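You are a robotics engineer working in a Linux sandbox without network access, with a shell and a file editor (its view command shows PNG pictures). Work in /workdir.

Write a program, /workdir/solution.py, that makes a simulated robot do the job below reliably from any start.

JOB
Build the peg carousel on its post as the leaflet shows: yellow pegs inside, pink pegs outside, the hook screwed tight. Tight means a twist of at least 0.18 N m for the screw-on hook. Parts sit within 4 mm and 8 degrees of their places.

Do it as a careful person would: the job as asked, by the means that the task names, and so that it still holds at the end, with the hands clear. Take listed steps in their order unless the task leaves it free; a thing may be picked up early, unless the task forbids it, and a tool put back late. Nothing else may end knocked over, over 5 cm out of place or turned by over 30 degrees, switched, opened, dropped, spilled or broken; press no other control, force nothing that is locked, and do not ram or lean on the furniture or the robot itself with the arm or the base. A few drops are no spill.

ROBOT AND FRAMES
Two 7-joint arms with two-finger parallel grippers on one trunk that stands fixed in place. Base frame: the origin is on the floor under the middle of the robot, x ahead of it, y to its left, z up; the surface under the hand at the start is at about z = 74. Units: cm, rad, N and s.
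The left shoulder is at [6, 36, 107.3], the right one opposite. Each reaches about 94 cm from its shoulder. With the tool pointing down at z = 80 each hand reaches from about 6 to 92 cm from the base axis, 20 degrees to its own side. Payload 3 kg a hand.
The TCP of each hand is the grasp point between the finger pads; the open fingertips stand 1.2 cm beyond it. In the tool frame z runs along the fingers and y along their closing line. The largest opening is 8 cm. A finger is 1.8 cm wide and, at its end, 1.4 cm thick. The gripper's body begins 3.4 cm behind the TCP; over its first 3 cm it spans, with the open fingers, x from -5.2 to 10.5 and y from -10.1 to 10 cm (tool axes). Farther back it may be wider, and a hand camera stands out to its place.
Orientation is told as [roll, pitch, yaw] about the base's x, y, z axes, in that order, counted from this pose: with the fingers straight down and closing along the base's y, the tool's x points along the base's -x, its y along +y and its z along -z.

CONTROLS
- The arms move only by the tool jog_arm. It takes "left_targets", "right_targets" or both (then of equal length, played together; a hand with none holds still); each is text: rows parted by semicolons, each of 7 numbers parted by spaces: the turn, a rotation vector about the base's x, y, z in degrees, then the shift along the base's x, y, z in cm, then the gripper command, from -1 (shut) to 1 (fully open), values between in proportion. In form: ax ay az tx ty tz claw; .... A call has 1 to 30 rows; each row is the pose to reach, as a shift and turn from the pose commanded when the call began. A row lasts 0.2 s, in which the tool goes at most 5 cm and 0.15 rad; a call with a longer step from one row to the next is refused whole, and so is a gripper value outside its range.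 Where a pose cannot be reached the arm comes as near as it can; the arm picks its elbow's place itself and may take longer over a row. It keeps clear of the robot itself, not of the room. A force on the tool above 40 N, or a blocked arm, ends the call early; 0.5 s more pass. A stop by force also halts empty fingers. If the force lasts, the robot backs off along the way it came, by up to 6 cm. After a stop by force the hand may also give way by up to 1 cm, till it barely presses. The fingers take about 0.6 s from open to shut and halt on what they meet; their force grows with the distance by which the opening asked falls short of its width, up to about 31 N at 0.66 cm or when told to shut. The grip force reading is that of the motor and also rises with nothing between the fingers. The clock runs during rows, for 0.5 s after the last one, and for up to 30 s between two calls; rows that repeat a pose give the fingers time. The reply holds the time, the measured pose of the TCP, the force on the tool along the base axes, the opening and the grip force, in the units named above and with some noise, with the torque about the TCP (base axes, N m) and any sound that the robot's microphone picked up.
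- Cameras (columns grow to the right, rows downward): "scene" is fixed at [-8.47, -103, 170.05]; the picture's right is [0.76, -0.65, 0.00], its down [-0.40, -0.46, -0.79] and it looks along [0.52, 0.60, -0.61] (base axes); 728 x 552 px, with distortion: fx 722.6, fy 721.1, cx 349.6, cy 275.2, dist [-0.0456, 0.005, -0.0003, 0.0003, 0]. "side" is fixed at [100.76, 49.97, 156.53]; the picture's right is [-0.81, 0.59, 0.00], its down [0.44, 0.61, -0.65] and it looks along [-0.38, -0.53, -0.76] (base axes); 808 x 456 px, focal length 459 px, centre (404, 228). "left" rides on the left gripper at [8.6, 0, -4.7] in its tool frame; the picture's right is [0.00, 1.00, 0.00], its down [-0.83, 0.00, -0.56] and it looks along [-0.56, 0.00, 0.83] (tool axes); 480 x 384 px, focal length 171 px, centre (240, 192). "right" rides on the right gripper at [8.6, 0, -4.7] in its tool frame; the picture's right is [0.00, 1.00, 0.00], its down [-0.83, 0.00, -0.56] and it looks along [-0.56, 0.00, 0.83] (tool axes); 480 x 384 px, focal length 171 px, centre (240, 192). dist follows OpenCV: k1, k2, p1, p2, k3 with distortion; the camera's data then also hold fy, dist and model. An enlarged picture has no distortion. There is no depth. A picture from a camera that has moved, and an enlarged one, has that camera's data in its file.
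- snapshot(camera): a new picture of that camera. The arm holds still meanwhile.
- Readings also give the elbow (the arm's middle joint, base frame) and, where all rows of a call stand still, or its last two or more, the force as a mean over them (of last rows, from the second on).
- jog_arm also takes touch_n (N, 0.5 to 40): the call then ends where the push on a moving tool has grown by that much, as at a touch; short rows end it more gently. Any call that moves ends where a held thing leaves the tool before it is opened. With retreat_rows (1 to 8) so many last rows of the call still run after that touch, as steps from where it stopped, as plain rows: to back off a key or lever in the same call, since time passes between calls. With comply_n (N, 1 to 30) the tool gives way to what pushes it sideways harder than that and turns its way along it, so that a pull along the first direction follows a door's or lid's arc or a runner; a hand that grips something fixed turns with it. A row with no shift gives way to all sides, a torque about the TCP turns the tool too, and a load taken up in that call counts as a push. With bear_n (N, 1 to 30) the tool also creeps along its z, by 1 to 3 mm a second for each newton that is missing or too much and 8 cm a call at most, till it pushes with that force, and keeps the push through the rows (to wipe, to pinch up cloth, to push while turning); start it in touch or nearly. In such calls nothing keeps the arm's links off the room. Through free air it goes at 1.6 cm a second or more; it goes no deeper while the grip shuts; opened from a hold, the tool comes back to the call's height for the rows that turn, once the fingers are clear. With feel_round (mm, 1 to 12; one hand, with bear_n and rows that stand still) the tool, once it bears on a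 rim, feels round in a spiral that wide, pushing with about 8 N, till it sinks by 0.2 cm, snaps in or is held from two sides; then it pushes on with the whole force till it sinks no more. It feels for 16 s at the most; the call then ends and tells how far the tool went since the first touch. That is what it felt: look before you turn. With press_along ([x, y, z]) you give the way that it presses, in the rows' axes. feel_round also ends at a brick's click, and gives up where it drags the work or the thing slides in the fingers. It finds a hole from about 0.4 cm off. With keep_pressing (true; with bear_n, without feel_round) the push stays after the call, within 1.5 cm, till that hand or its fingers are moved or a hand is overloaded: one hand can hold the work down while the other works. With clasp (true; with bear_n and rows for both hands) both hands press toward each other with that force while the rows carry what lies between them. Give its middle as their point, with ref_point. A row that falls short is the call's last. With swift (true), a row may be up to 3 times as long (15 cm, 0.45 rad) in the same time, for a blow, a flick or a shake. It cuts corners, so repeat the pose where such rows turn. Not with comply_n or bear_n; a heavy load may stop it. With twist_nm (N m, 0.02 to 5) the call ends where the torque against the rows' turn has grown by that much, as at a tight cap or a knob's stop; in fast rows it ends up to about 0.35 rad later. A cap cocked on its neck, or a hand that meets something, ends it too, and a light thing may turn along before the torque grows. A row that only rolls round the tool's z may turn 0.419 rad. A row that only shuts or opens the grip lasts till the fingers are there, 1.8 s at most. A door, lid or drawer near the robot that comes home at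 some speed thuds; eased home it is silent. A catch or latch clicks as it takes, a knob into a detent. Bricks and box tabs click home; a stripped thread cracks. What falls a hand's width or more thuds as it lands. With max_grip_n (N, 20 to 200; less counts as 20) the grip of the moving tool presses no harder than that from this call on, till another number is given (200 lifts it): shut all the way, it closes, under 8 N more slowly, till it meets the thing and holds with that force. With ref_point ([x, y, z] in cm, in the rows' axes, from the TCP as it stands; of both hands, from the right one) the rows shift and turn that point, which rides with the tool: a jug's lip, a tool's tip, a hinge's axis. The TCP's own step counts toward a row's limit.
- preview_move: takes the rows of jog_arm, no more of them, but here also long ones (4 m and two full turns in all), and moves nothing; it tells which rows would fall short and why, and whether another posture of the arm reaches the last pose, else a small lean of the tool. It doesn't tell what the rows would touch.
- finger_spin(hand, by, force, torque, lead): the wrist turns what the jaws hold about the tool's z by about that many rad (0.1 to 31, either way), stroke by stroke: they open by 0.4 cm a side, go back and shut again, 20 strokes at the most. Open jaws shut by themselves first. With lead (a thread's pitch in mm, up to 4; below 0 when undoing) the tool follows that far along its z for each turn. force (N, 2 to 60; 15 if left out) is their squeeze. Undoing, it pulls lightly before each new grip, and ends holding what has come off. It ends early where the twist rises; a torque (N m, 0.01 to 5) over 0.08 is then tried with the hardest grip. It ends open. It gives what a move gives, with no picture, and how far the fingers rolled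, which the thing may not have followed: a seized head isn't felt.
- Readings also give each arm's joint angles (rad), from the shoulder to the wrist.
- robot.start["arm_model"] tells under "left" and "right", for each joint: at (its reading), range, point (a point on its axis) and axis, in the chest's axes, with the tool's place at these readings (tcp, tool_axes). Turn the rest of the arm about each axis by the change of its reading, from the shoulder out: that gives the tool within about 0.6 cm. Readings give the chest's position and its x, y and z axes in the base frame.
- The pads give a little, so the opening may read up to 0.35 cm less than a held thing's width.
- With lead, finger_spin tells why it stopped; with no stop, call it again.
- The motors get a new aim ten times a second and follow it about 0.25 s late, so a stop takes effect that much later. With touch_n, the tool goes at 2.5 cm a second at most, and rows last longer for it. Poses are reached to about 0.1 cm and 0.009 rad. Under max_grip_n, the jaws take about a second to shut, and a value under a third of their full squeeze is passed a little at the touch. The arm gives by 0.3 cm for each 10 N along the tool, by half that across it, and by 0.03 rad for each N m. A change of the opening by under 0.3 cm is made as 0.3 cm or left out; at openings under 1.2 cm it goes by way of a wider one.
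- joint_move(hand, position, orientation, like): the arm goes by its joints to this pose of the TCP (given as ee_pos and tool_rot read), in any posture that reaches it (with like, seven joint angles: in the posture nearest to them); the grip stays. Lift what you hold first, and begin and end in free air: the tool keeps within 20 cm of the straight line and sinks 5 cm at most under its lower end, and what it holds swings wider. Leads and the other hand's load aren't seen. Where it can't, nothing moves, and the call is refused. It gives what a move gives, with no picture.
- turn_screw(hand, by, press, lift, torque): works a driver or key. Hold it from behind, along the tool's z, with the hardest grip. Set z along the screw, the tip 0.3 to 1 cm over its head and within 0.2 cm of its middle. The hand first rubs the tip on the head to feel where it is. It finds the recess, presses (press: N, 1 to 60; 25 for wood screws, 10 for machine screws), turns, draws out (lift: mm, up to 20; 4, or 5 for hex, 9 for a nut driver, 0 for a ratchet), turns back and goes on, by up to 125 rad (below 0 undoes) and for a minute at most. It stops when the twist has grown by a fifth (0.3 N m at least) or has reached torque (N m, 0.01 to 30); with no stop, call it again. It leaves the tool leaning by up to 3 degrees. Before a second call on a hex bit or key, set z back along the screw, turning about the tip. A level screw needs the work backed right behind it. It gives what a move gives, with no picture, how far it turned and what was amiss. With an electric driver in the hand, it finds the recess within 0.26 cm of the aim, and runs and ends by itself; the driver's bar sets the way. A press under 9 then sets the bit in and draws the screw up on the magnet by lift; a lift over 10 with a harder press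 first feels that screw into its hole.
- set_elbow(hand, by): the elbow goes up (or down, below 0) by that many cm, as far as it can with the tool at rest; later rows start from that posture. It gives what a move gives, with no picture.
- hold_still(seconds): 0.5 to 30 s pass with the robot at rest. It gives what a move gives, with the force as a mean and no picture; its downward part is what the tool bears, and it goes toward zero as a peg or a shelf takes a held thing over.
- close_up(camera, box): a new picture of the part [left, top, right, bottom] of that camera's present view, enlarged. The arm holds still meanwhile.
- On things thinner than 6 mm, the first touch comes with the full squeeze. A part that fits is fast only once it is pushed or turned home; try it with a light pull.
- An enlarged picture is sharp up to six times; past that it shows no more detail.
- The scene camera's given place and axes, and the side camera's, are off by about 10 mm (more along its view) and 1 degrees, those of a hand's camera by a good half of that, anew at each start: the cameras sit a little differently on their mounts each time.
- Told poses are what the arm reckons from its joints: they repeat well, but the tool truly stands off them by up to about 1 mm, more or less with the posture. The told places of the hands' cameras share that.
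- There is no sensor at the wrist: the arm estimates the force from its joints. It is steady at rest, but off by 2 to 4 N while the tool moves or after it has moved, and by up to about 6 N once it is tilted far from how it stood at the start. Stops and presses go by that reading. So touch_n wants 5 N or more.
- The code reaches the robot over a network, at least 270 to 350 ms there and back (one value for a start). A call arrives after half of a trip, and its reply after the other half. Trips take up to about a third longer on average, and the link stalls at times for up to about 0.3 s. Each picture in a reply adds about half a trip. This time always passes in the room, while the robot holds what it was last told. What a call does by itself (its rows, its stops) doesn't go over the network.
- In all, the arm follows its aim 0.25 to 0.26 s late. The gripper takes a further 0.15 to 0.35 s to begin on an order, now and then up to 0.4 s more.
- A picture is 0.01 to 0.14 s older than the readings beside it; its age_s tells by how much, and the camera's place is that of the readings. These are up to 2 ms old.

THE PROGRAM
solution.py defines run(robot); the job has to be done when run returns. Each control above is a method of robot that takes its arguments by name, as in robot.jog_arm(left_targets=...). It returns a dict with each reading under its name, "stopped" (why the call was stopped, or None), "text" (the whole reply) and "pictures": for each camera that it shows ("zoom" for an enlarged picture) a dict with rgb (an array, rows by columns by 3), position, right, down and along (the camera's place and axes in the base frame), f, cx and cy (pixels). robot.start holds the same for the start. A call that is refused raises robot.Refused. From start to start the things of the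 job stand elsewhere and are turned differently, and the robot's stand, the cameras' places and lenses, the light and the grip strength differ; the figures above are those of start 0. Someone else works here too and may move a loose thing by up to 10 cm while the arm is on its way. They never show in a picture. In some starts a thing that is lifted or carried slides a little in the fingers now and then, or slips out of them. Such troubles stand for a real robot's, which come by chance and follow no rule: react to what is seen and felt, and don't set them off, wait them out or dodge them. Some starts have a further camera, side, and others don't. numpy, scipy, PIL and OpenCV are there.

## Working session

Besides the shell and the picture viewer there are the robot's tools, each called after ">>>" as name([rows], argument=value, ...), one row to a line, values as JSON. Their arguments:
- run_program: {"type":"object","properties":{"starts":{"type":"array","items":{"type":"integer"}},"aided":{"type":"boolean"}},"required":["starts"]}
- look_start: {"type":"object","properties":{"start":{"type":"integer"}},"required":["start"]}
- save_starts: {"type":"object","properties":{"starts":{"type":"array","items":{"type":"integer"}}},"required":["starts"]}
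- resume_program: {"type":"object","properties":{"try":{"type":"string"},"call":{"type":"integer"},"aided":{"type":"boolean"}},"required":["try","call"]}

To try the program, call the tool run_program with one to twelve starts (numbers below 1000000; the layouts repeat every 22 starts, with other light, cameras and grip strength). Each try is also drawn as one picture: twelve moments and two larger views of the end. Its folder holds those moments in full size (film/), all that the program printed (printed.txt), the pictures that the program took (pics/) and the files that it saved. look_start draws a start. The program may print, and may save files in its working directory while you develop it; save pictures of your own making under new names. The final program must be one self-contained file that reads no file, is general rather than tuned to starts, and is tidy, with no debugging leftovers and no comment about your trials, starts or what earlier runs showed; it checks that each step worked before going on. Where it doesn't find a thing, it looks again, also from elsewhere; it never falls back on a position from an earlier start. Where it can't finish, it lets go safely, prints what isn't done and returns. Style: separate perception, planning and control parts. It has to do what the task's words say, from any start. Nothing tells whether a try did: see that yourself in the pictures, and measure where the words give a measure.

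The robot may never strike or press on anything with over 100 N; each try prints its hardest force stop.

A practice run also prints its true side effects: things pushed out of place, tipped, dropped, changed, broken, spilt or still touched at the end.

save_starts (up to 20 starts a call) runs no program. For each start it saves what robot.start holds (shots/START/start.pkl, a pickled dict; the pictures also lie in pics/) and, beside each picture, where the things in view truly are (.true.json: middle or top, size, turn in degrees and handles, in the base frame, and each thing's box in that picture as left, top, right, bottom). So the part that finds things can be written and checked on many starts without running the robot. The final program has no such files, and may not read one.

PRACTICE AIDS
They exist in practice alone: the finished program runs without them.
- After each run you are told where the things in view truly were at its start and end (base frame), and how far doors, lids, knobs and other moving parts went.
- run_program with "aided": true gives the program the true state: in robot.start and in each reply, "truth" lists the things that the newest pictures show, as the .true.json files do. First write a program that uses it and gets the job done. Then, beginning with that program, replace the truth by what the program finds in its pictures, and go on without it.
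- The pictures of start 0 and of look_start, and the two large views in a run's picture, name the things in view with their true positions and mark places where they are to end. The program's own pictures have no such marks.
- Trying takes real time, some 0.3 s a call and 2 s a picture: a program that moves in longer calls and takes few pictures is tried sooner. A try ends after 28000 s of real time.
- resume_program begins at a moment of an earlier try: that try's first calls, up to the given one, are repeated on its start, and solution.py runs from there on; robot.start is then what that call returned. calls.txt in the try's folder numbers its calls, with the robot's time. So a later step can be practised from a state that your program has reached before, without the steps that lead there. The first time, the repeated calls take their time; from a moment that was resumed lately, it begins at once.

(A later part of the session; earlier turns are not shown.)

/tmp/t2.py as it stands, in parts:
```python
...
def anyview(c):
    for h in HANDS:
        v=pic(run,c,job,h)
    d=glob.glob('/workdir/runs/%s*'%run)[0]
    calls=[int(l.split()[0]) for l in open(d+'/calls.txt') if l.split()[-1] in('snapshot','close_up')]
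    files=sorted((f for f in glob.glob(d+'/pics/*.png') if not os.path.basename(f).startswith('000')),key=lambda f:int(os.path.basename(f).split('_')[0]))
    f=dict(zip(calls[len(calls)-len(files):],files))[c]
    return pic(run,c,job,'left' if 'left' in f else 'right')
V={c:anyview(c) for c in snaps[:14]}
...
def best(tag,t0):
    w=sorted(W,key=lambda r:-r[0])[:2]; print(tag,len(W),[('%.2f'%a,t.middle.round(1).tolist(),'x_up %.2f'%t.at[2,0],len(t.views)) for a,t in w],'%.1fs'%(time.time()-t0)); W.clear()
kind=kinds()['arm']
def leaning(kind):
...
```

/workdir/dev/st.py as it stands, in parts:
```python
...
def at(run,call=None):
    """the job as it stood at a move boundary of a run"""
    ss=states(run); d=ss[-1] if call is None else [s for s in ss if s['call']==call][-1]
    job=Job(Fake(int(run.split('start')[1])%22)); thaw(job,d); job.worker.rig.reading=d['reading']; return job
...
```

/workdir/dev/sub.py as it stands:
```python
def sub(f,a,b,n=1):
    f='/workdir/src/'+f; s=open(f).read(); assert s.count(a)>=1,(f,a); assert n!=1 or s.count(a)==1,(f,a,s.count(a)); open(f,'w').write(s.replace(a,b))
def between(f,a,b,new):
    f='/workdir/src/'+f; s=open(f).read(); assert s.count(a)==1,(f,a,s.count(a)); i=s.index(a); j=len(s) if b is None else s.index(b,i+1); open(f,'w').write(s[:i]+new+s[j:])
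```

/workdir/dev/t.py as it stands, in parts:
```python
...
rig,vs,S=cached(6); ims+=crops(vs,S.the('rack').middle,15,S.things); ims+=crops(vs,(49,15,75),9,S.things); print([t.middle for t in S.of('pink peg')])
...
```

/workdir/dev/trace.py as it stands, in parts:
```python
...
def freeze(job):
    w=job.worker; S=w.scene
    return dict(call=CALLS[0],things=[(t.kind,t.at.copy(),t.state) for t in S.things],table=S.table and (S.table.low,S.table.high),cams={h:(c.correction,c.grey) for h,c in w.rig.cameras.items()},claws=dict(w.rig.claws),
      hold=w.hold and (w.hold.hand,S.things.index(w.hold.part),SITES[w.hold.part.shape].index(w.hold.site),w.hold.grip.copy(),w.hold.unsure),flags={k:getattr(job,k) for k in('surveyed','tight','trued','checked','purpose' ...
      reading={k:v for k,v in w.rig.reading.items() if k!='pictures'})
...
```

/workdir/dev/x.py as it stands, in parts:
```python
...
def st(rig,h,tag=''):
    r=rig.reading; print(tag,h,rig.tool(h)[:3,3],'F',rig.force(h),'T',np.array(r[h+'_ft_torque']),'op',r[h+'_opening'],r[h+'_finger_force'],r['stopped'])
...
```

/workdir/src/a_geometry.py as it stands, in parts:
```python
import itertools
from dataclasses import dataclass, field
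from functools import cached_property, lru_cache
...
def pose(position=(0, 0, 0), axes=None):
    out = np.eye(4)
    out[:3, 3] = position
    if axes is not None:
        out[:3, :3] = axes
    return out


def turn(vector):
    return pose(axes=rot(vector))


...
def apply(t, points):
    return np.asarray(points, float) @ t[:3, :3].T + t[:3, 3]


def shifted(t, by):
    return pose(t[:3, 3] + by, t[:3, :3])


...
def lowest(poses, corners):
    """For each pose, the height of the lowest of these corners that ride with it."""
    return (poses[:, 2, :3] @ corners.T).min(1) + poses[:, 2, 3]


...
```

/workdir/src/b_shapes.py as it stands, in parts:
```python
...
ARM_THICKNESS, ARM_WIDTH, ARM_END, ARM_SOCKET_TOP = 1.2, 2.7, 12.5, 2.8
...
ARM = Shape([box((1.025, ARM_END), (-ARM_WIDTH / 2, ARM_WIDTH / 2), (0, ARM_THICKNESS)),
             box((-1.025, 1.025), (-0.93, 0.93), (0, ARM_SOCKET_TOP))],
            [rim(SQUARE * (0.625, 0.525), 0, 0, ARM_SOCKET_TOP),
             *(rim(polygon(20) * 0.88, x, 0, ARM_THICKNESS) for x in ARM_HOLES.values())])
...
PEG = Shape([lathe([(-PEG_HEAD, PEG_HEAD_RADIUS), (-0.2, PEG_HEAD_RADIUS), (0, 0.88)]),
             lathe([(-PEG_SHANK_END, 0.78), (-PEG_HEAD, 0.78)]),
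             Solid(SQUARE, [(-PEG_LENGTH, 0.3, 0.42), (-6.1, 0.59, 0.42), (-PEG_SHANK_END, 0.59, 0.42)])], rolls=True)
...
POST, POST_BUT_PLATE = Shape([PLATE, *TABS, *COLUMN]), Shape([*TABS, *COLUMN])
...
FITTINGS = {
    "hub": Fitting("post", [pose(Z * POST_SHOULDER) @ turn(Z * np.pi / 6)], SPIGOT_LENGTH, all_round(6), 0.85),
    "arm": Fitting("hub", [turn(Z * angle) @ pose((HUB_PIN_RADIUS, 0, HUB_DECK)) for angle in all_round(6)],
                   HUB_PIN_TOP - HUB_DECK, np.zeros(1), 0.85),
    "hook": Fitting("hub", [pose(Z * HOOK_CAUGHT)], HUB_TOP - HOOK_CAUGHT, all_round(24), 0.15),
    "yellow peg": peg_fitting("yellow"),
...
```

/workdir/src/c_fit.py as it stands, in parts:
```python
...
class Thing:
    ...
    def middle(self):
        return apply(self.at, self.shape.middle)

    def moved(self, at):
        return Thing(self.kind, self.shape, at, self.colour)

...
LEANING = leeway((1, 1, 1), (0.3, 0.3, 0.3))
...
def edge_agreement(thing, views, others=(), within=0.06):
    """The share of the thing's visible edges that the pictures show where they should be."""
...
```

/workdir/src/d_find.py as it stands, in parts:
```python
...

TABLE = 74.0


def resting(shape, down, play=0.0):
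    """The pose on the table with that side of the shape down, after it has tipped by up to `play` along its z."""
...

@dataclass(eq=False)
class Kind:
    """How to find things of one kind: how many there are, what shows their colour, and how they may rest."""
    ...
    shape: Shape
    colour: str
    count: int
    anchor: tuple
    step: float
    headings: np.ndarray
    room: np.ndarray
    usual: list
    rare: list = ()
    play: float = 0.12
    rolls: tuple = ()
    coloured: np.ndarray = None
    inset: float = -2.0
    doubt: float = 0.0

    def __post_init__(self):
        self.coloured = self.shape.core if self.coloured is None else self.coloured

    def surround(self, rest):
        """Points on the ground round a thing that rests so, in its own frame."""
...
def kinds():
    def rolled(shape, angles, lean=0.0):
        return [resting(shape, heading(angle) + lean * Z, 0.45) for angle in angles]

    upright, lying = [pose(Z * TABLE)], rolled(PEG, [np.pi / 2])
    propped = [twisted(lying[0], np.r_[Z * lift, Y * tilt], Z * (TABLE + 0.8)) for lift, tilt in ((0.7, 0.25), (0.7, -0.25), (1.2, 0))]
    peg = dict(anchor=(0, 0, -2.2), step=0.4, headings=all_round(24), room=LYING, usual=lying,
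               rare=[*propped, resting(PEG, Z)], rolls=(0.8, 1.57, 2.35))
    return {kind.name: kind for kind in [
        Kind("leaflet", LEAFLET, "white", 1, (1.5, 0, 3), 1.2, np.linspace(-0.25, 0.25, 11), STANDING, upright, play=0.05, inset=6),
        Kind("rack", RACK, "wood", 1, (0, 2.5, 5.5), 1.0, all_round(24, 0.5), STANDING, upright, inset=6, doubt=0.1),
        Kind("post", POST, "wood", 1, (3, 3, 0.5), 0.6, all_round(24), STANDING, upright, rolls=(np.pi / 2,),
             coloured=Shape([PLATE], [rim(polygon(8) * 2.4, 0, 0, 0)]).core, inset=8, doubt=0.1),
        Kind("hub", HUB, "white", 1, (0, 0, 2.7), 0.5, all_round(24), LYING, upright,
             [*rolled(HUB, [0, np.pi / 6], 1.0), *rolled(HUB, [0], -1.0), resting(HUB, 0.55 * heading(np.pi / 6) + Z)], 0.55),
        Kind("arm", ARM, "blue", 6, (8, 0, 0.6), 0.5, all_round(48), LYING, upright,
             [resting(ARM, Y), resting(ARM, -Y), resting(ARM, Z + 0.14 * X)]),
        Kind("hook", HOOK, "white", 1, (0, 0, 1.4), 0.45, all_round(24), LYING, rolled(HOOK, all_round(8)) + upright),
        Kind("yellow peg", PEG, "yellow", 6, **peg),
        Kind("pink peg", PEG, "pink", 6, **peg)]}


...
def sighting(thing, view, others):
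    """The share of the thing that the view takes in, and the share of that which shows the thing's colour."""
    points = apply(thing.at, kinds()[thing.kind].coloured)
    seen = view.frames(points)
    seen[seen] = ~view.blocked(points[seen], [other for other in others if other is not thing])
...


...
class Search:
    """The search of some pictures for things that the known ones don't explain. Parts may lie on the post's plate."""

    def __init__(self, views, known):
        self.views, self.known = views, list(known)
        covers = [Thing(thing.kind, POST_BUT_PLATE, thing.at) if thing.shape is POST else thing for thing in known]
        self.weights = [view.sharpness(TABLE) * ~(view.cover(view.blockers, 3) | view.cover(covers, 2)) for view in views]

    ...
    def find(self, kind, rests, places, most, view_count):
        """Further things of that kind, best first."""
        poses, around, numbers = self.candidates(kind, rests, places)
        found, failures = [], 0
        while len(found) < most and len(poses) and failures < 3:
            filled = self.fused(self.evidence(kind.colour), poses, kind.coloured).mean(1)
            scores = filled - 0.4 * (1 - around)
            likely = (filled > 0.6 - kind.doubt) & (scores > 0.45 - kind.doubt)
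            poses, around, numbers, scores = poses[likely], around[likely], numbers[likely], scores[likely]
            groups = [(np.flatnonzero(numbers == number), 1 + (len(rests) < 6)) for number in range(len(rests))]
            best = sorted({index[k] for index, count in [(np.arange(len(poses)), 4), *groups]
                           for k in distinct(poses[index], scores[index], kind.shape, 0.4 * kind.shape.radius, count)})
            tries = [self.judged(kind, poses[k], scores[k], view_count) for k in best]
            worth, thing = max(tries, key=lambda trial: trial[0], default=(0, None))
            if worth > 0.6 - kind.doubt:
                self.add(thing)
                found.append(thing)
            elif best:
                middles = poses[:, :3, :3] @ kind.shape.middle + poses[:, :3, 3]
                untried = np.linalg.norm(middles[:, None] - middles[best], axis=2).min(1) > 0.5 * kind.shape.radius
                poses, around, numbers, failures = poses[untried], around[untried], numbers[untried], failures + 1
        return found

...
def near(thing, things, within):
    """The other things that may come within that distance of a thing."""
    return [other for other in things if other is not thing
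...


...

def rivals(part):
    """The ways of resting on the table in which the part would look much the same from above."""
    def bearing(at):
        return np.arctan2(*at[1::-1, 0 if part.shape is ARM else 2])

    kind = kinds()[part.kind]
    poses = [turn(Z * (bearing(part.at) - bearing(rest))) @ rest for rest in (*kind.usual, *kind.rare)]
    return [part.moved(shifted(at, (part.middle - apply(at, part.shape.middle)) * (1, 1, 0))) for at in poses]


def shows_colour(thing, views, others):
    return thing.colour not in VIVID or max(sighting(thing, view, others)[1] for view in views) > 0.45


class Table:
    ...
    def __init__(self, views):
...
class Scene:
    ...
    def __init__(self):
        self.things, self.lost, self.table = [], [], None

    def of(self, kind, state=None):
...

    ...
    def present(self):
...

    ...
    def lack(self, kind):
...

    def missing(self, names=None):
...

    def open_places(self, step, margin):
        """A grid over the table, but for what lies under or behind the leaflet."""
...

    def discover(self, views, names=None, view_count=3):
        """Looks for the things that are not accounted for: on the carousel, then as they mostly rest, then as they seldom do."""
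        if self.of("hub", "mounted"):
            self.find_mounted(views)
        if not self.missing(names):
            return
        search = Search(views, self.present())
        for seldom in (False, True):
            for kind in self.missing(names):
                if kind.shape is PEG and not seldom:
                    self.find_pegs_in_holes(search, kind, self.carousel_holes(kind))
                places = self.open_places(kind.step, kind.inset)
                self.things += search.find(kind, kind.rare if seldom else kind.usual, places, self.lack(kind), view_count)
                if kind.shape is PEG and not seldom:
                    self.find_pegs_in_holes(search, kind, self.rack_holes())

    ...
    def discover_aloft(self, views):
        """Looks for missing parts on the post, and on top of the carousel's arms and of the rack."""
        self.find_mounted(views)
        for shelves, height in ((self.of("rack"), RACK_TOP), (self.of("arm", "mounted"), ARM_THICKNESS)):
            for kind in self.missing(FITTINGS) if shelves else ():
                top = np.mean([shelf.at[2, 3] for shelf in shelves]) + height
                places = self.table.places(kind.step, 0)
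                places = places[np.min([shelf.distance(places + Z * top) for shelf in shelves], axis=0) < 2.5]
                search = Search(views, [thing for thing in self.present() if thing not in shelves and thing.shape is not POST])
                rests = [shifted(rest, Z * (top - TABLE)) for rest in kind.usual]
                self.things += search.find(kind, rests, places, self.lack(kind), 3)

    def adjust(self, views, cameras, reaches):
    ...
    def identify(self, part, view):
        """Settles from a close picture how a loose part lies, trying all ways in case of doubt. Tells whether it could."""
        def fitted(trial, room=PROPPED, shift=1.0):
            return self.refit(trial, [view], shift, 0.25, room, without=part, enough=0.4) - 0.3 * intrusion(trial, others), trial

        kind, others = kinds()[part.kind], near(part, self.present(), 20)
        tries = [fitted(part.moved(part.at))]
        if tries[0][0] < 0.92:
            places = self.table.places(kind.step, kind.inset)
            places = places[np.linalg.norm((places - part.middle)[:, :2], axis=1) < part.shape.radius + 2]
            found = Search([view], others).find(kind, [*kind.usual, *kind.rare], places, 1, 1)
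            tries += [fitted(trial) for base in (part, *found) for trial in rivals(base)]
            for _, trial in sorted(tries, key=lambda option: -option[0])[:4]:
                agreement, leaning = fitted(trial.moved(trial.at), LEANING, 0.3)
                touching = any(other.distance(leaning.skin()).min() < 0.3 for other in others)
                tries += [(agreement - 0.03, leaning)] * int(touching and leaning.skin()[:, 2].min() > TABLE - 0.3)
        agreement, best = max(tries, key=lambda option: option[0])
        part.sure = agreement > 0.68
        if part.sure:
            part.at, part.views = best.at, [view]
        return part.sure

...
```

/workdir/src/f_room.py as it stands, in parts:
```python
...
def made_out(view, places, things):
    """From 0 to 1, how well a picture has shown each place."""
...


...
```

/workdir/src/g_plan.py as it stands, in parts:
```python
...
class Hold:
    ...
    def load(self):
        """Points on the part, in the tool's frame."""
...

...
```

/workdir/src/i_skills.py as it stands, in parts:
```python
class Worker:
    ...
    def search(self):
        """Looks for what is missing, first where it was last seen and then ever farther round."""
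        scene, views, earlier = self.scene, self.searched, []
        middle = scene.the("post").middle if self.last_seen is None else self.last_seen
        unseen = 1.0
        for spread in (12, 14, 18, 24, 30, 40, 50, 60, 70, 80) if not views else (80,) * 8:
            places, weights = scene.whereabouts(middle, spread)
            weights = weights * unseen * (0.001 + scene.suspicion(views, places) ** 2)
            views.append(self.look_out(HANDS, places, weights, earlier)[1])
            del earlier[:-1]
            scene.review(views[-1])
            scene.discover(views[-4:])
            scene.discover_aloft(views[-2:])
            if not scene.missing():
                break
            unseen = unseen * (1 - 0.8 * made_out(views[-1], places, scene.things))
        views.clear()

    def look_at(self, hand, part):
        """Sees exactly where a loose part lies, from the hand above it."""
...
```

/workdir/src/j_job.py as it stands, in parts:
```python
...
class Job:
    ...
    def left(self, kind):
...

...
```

View /tmp/m.png

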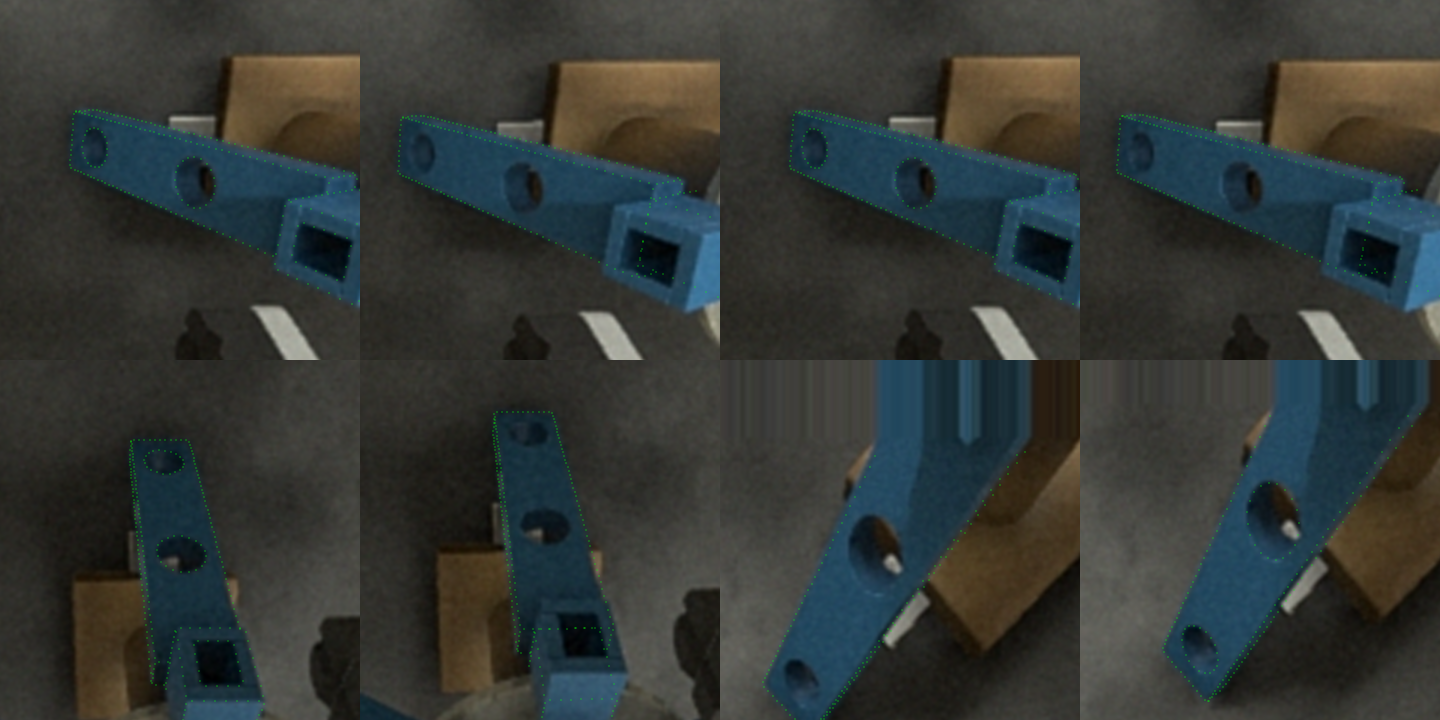

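```bash
cd /workdir && grep -n "^from\|^import" src/a_geometry.py && cat > /tmp/e.py <<'EOF'
exec(open('/workdir/dev/sub.py').read())
sub('a_geometry.py','from dataclasses import dataclass, field','from dataclasses import dataclass, field, replace')
sub('d_find.py','''TABLE = 74.0
''','''TABLE = 74.0
PLAUSIBLE, CONVINCING = 0.6, 0.75
''')
sub('d_find.py','''@dataclass(eq=False)
class Kind:''','''def propped_up(shape, rests):
    """These resting poses with one end or the other raised, from a little to nearly upright."""
    ats = [turn(Y * side * tilt) @ rest for rest in rests for side in (1, -1) for tilt in (0.35, 0.7, 1.05, 1.5)]
    return [shifted(at, Z * (TABLE - lowest(at[None], shape.corners)[0])) for at in ats]


@dataclass(eq=False)
class Kind:''')
sub('d_find.py','''    rare: list = ()
    play: float = 0.12
''','''    rare: list = ()
    play: float = 0.12
    leaning: list = ()
''')
sub('d_find.py','''               rare=[*propped, resting(PEG, Z)], rolls=(0.8, 1.57, 2.35))
''','''               rare=[*propped, resting(PEG, Z)], leaning=propped_up(PEG, lying), rolls=(0.8, 1.57, 2.35))
    overturned = [resting(ARM, Y), resting(ARM, -Y), resting(ARM, Z + 0.14 * X)]
''')
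sub('d_find.py','''LYING, upright,
             [resting(ARM, Y), resting(ARM, -Y), resting(ARM, Z + 0.14 * X)]),''','''LYING, upright, overturned,
             leaning=propped_up(ARM, upright + [turn(Z * np.pi / 2) @ rest for rest in overturned[:2]] + overturned[2:])),''')
sub('d_find.py','''    def __init__(self, views, known):
        self.views, self.known = views, list(known)''','''    def __init__(self, views, known, bar=PLAUSIBLE):
        self.views, self.known, self.bar = views, list(known), bar''')
sub('d_find.py','if worth > 0.6 - kind.doubt:','if worth > self.bar - kind.doubt:')
sub('d_find.py','''        self.things, self.lost, self.table = [], [], None
''','''        self.things, self.lost, self.table, self.bar = [], [], None, PLAUSIBLE
''')
sub('d_find.py','''        search = Search(views, self.present())
        for seldom in''','''        search = Search(views, self.present(), self.bar)
        for seldom in''')
sub('d_find.py','''                search = Search(views, [thing for thing in self.present() if thing not in shelves and thing.shape is not POST])
                rests = [shifted(rest, Z * (top - TABLE)) for rest in kind.usual]
                self.things += search.find(kind, rests, places, self.lack(kind), 3)
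''','''                known = [thing for thing in self.present() if thing not in shelves and thing.shape is not POST]
                rests = [shifted(rest, Z * (top - TABLE)) for rest in kind.usual]
                self.things += Search(views, known, self.bar).find(kind, rests, places, self.lack(kind), 3)

    def discover_leaning(self, views):
        """Looks for missing parts that stand on end or lean on something; it takes several views to tell."""
        for kind in self.missing(FITTINGS) if len(views) > 1 else ():
            search, places = Search(views, self.present(), CONVINCING), self.open_places(kind.step, 0)
            self.things += search.find(replace(kind, room=LEANING), kind.leaning, places, self.lack(kind), 3)
''')
between('d_find.py','def rivals(part):','def shows_colour','''def rivals(part):
    """The ways of resting on the table in which the part would look much the same from above; an arm, also flipped."""
    def bearing(at):
        return np.arctan2(*at[1::-1, 0 if part.shape is ARM else 2])

    kind = kinds()[part.kind]
    poses = [turn(Z * (bearing(part.at) - bearing(rest))) @ rest for rest in (*kind.usual, *kind.rare)]
    poses = [shifted(at, (part.middle - apply(at, part.shape.middle)) * (1, 1, 0)) for at in poses]
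    if part.shape is ARM and part.middle[2] > TABLE + 2.5:
        poses.append(part.at @ pose(Z * ARM_THICKNESS) @ turn(X * np.pi))
    return [part.moved(at) for at in poses]


''')
sub('d_find.py','''        part.sure = agreement > 0.68
''','''        part.sure = agreement > 0.68
        self.bar = PLAUSIBLE if part.sure else min(self.bar + 0.07, CONVINCING)
''')
sub('i_skills.py','''            scene.discover_aloft(views[-2:])
''','''            scene.discover_aloft(views[-2:])
            scene.discover_leaning(views[-3:])
''')
sub('i_skills.py','''            unseen = unseen * (1 - 0.8 * made_out(views[-1], places, scene.things))
        views.clear()''','''            unseen = unseen * (1 - 0.8 * made_out(views[-1], places, scene.things))
        else:
            scene.bar = PLAUSIBLE
        views.clear()''')
EOF
python3 /tmp/e.py; python3 - <<'EOF'
s=open('/tmp/t.py').read().split("kind=kinds()['arm']")[0]
s+='''
print([r[:3,0].round(2).tolist() for r in kinds()['arm'].leaning[::4]])
cs=list(V)
for i in (0,2,8):
    t0=time.time(); S.discover_leaning([V[c] for c in cs[i:i+3]]); best('lean',t0); a=S.of('arm','loose')[0]
    for c in (421,438,447,452,457):
        b=a.moved(a.at); S.things[S.things.index(a)]=b; v=anyview(c); t0=time.time(); r=S.identify(b,v); print('   ',c,r,b.middle.round(1),'%.2f %.1fs'%(edge_agreement(b,[v],near(b,S.present(),20)),time.time()-t0),'seen %.2f'%sighting(b,v,S.present())[0]); S.things[S.things.index(b)]=a
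    if i==0: pickle.dump(freeze(job),open('/tmp/lean.pkl','wb'))
    S.things.remove(a)
'''
open('/tmp/t2.py','w').write(s)
EOF
python3 /tmp/t2.py 2>&1 | tail -n +4 | cut -c1-230
cat > /tmp/t3.py <<'EOF'
exec(open('/workdir/dev/st.py').read())
VERB=True
dry(106%22,pickle.load(open('/tmp/lean.pkl','rb')),until=lambda j:not j.left('arm'))
EOF
python3 /tmp/t3.py | cut -c1-170
```

```text
1:import itertools
2:from dataclasses import dataclass, field
3:from functools import cached_property, lru_cache
5:import cv2
6:import numpy as np
7:from scipy.linalg import block_diag
8:from scipy.optimize import least_squares
9:from scipy.spatial import cKDTree
10:from scipy.spatial.transform import Rotation
lean 32 [('0.88', [62.9, -18.4, 80.7], 'x_up -0.92', 3), ('0.76', [62.9, -17.0, 80.1], 'x_up -0.93', 3)] 10.0s
    421 True [ 62.9 -18.4  80.7] 0.98 0.1s seen 1.00
    438 True [ 63.  -18.5  80.5] 0.94 0.1s seen 0.98
    447 True [ 62.8 -18.4  80.7] 0.94 0.1s seen 1.00
    452 True [ 62.8 -18.4  80.7] 0.91 1.7s seen 0.65
    457 True [ 62.9 -18.4  80.7] 0.94 0.1s seen 0.71
lean 41 [('0.88', [62.9, -18.4, 80.7], 'x_up -0.92', 3), ('0.77', [62.9, -16.9, 80.1], 'x_up -0.92', 3)] 9.9s
    421 True [ 62.9 -18.4  80.7] 0.98 0.1s seen 1.00
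    438 True [ 63.  -18.5  80.5] 0.94 0.1s seen 0.98
    447 True [ 62.8 -18.4  80.7] 0.94 0.1s seen 1.00
    452 True [ 62.8 -18.4  80.7] 0.91 1.6s seen 0.65
    457 True [ 62.9 -18.4  80.7] 0.94 0.1s seen 0.71
lean 41 [('0.88', [62.9, -16.7, 80.1], 'x_up -0.91', 3), ('0.83', [62.9, -18.3, 80.6], 'x_up -0.92', 3)] 7.6s
    421 True [ 62.9 -18.4  80.7] 0.98 2.2s seen 1.00
    438 True [ 63.  -18.5  80.5] 0.94 2.8s seen 0.98
    447 True [ 62.8 -18.4  80.7] 0.94 2.5s seen 1.00
    452 True [ 62.8 -18.4  80.7] 0.91 1.6s seen 0.65
    457 True [ 62.9 -16.8  80.1] 0.92 0.1s seen 0.71
#0 t777 r1 pick right arm site(0, 0, 1.9) [ 62.93 -16.65  86.18] tilt0 open3.7 cost0.82
#0 t783 r3 hand_over to left [5.5  0.   1.37] [57.5   9.02 91.75]
   carry top 100
#0 t798 r5 put_down left arm site(5.5, 0, 0.6) [53.5  31.5  75.52] tilt15 open4.1 cost0.70
   carry top 95
#0 t811 r6 pick left arm site(4, 0, 0.6) [52.   31.5  75.35] tilt0 open4.5 cost0.05
#0 t820 r6 mount on hub [ 63.71 -17.57  86.82] tilt1 cost0.34
   carry top 96
18 undone [] picks 2 downs 1 overs 1 pushes 0 unreach 0 swings 0 off 0 real 6 []
```

```bash
cd /workdir && for r in 79 81; do grep -n "doesn't go on" -B9 -A8 runs/037_start$r/log.txt | cut -d- -f2- | cut -c1-190; echo; done; grep -n "fell short" -B4 -A3 runs/037_start108/log.txt | cut -c1-260;  grep -n "didn't get hold" -B12 -A8 runs/037_start100/log.txt | cut -c1-190
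```

```text
      elbow left 10.9 [32.0, 41.0, 126.0] [-0.3, 0.7, 0.5, 1.6, 0.3, 1.5, -2.4]
      #998 see_in_hand pink peg agree 0.95 moved [ 0.09  0.12 -0.06] tilt 0.4 turn 0.5
      shut 2.09 force 26.1 [ 0.  -0.1  2.6]
      #1006 see_in_hand pink peg agree 0.97 moved [0.03 0.04 0.14] tilt 0.3 turn 1.1
#1006 t2034 r1831 mount on arm [ 63.22 -14.16  88.07] tilt15 cost0.28
      #1011 see_in_hand pink peg agree 0.93 moved [ 0.01 -0.1   0.02] tilt 0.1 turn 0.1
      #1013 see_in_hand pink peg agree 0.94 moved [-0.01 -0.06 -0.08] tilt 0.2 turn 0.4
      #1015 stop jog_arm stopped in row 3 (right hand): the force on the tool changed by as much as was asked; the commanded pose now lies on the row's lin ([63.4, -14.0, 88.9], [0.0, -3.0, 
      #1017 stop jog_arm stopped in row 2 (right hand): it sank and bears again, or is held from two sides; the commanded pose is now the measured one ([63.6, -14.4, 88.5], [-0.0, -2.0, 5.0]
487:   !! the pink peg doesn't go on
#1019 t2072 r1886 mount on arm [50.88 -7.02 88.11] tilt15 cost0.29
      #1022 see_in_hand pink peg agree 0.92 moved [-0.01 -0.03  0.17] tilt 5.4 turn 5.4
      #1022 refit arm agree 0.81 moved [-0.06 -0.06 -0.  ] tilt 0.0 turn 1.3
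      #1024 see_in_hand pink peg agree 0.93 moved [-0.06 -0.03  0.02] tilt 0.2 turn 0.3
      #1024 refit arm agree 0.96 moved [-0.05  0.05 -0.  ] tilt 0.0 turn 0.4
      #1030 refit arm agree 1.00 moved [ 0.08 -0.08 -0.  ] tilt 0.1 turn 1.2
      #1030 refit pink peg agree 0.86 moved [ 0.19 -0.3   0.25] tilt 0.7 turn 48.0
#1030 t2087 r1917 pick left pink peg site(0, 0, -3.1) [69.03 52.21 75.56] tilt15 open3.4 cost0.34

#1151 t2319 r2116 hand_over to left [0.   0.   0.22] [65.34 16.97 83.77]
      #1157 see_in_hand pink peg agree 0.94 moved [-0.01  0.05  0.07] tilt 0.6 turn 0.8
      shut 2.04 force 23.1 [-5.1 -0.8  3.8]
      #1165 see_in_hand pink peg agree 0.96 moved [ 0.04 -0.13 -0.19] tilt 0.6 turn 4.6
#1165 t2345 r2133 mount on arm [ 30.52 -37.03  88.61] tilt17 cost0.45
      #1171 see_in_hand pink peg agree 0.96 moved [-0.17 -0.    0.03] tilt 0.1 turn 1.4
      #1173 see_in_hand pink peg agree 0.95 moved [0.07 0.02 0.01] tilt 0.2 turn 0.2
      #1175 stop jog_arm stopped in row 2 (left hand): the force on the tool changed by as much as was asked; the commanded pose now lies on the row's line ([30.7, -37.2, 93.0], [-2.0, 0.0, 
      #1177 stop jog_arm stopped in row 2 (left hand): it sank and bears again, or is held from two sides; the commanded pose is now the measured one ([30.8, -36.9, 89.0], [-1.0, -1.0, 6.0])
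557:   !! the pink peg doesn't go on
#1179 t2384 r2188 mount on arm [ 30.62 -37.04  88.56] tilt17 cost0.82
      #1182 see_in_hand pink peg agree 0.98 moved [0.01 0.02 0.1 ] tilt 2.5 turn 2.5
      #1182 refit arm agree 1.00 moved [-0.    0.05  0.  ] tilt 0.1 turn 0.6
      #1184 see_in_hand pink peg agree 0.99 moved [-0.01 -0.    0.02] tilt 0.1 turn 0.2
      #1184 refit arm agree 0.99 moved [-0.02  0.01  0.02] tilt 0.2 turn 0.2
      #1190 refit arm agree 1.00 moved [ 0.01 -0.01 -0.01] tilt 0.1 turn 0.1
      #1190 refit pink peg agree 0.85 moved [-0.01 -0.02  0.11] tilt 1.4 turn 6.7
#1190 t2397 r2199 inspect

80-      #228 see_in_hand yellow peg agree 0.96 moved [ 0.02  0.14 -0.05] tilt 0.3 turn 0.4
81-      #230 stop jog_arm stopped in row 1 (left hand): the force on the tool changed by as much as was asked; the commanded pose now lies on the row's line ([70.3, 40.6, 75.7], [1.0, -1.0, 2.0])
82-      #235 identify yellow peg True agree 0.96 at [70.12 40.11 74.98] axis [-0.86  0.51  0.1 ] moved [ 0.12 -0.04 -0.07]
83-#235 t455 r476 pick right pink peg site(0, 0, -3.45) [30.69 31.58 75.69] tilt15 open8.0 cost1.04
84:   !! the right hand fell short on its way
85-#244 t474 r493 pick right hub site(0, 0, 6.6) [28.13 21.58 81.3 ] tilt0 open3.4 cost0.08
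86-      #247 identify hub True agree 0.87 at [28.14 21.5  77.71] axis [ 0. -0.  1.] moved [ 0.04 -0.06 -0.03]
87-      shut 1.46 force 40.0 [-0.1  1.2 -1.1]
--
603-      #1311 identify pink peg True agree 0.96 at [24.57 -2.4  74.79] axis [0.46 0.88 0.11] moved [-0.11 -0.06 -0.13]
604-      shut 1.36 force 40.1 [-0.6 -2.5 -1.2]
605-      #1316 see_in_hand pink peg agree 0.94 moved [0.08 0.07 0.02] tilt 0.1 turn 0.4
606-#1316 t2672 r2518 hand_over to left [0.   0.   0.05] [ 52.29 -16.59  83.65]
607:   !! the right hand fell short on its way
608-#1318 t2678 r2525 hand_over to left [0.   0.   0.05] [62.29  3.41 87.65]
609-      #1329 see_in_hand pink peg agree 0.95 moved [0.05 0.02 0.08] tilt 0.3 turn 0.8
610-      shut 2.03 force 39.5 [-1.1 -1.6  2.8]
183-      #449 see_in_hand arm agree 0.95 moved [ 0.02  0.06 -0.07] tilt 0.1 turn 0.1
184-      #451 see_in_hand arm agree 0.93 moved [-0.02  0.04 -0.02] tilt 0.2 turn 0.2
185-      #454 see_in_hand arm agree 0.98 moved [0.01 0.01 0.08] tilt 0.5 turn 0.5
186-      #458 refit arm agree 1.00 moved [-0.03  0.05 -0.01] tilt 2.2 turn 2.3
187-#458 t901 r880 pick right arm site(8, 0, 0.6) [ 70.74 -40.94  75.35] tilt0 open3.0 cost0.23
188-      #461 identify arm True agree 1.00 at [ 70.86 -43.36  75.28] axis [ 0.96 -0.29 -0.01] moved [ 0.01 -0.03  0.  ]
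189-      shut 1.19 force 30.7 [0.  1.9 1.5]
190-      #466 see_in_hand arm agree 0.94 moved [-0.03  0.11 -0.11] tilt 0.8 turn 1.0
191-#466 t914 r891 hand_over to left [0.   0.   2.07] [67.75  2.83 88.85]
192-      elbow right 7.9 [34.0, -33.0, 125.0] [-0.0, 0.8, 0.5, 1.5, 0.7, 1.3, -3.0]
193-      #474 see_in_hand arm agree 0.86 moved [ 0.11 -0.03 -0.01] tilt 1.1 turn 1.3
194-      shut 2.59 force 31.5 [ 3.5 -2.9 -0.3]
195:   !! the left hand didn't get hold of the arm
196-#479 t944 r921 hand_over to left [0.   0.   2.07] [67.82  7.83 88.88]
197-      #489 see_in_hand arm agree 0.83 moved [ 0.01 -0.01 -0.  ] tilt 0.7 turn 0.7
198-      shut 1.85 force 30.8 [ 3.9 -4.  -0.7]
199-      #497 see_in_hand arm agree 0.92 moved [-0.22 -0.07  0.02] tilt 2.7 turn 2.7
200-#497 t980 r961 hand_over to right [11.4  0.   1.2] [64.61  8.7  86.27]
201-      elbow right 1.7 [35.0, -31.0, 122.0] [0.0, 0.9, 0.6, 1.3, -0.1, 1.4, -1.0]
202-      #507 see_in_hand arm agree 0.98 moved [0.05 0.11 0.06] tilt 2.3 turn 2.4
203-      shut 2.66 force 30.8 [ 3.   1.8 -0.5]
```

```bash
cd /workdir; wc -l src/*.py; cat dev/build.sh; ls runs | tail -12
```

```text
   289 src/a_geometry.py
   111 src/b_shapes.py
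   371 src/c_fit.py
   523 src/d_find.py
   173 src/e_kinematics.py
   179 src/f_room.py
   776 src/g_plan.py
   142 src/h_control.py
   543 src/i_skills.py
   180 src/j_job.py
  3287 total
#!/bin/bash
# build.sh          -> self-contained solution.py
# build.sh dev [RUN CALL] -> frozen copy of the sources plus the tracing wrapper
cd /workdir
if [ "$1" = dev ]; then
  { cat src/*.py; echo; echo "import time,pickle,sys,os,glob as _g"; echo "class Fake:
    def __init__(s,n): s.start=pickle.load(open(f'/workdir/shots/{n}/start.pkl','rb'))"; cat dev/trace.py
    echo "def run(robot):"; echo "    STOP[0]=lambda job:sum('!!' in l for l in LOG)>=${MAXT:-8} ${EXTRA}"
    if [ -n "$2" ]; then echo "    dev_run(robot,('$2',$3))"; else echo "    dev_run(robot)"; fi; } > solution.py
else
  cat src/*.py > solution.py
fi
python -m py_compile solution.py && wc -l solution.py
036_start52
036_start57
036_start59
036_start71
036_start86
037_start100
037_start102
037_start104
037_start106
037_start108
037_start79
037_start81
```

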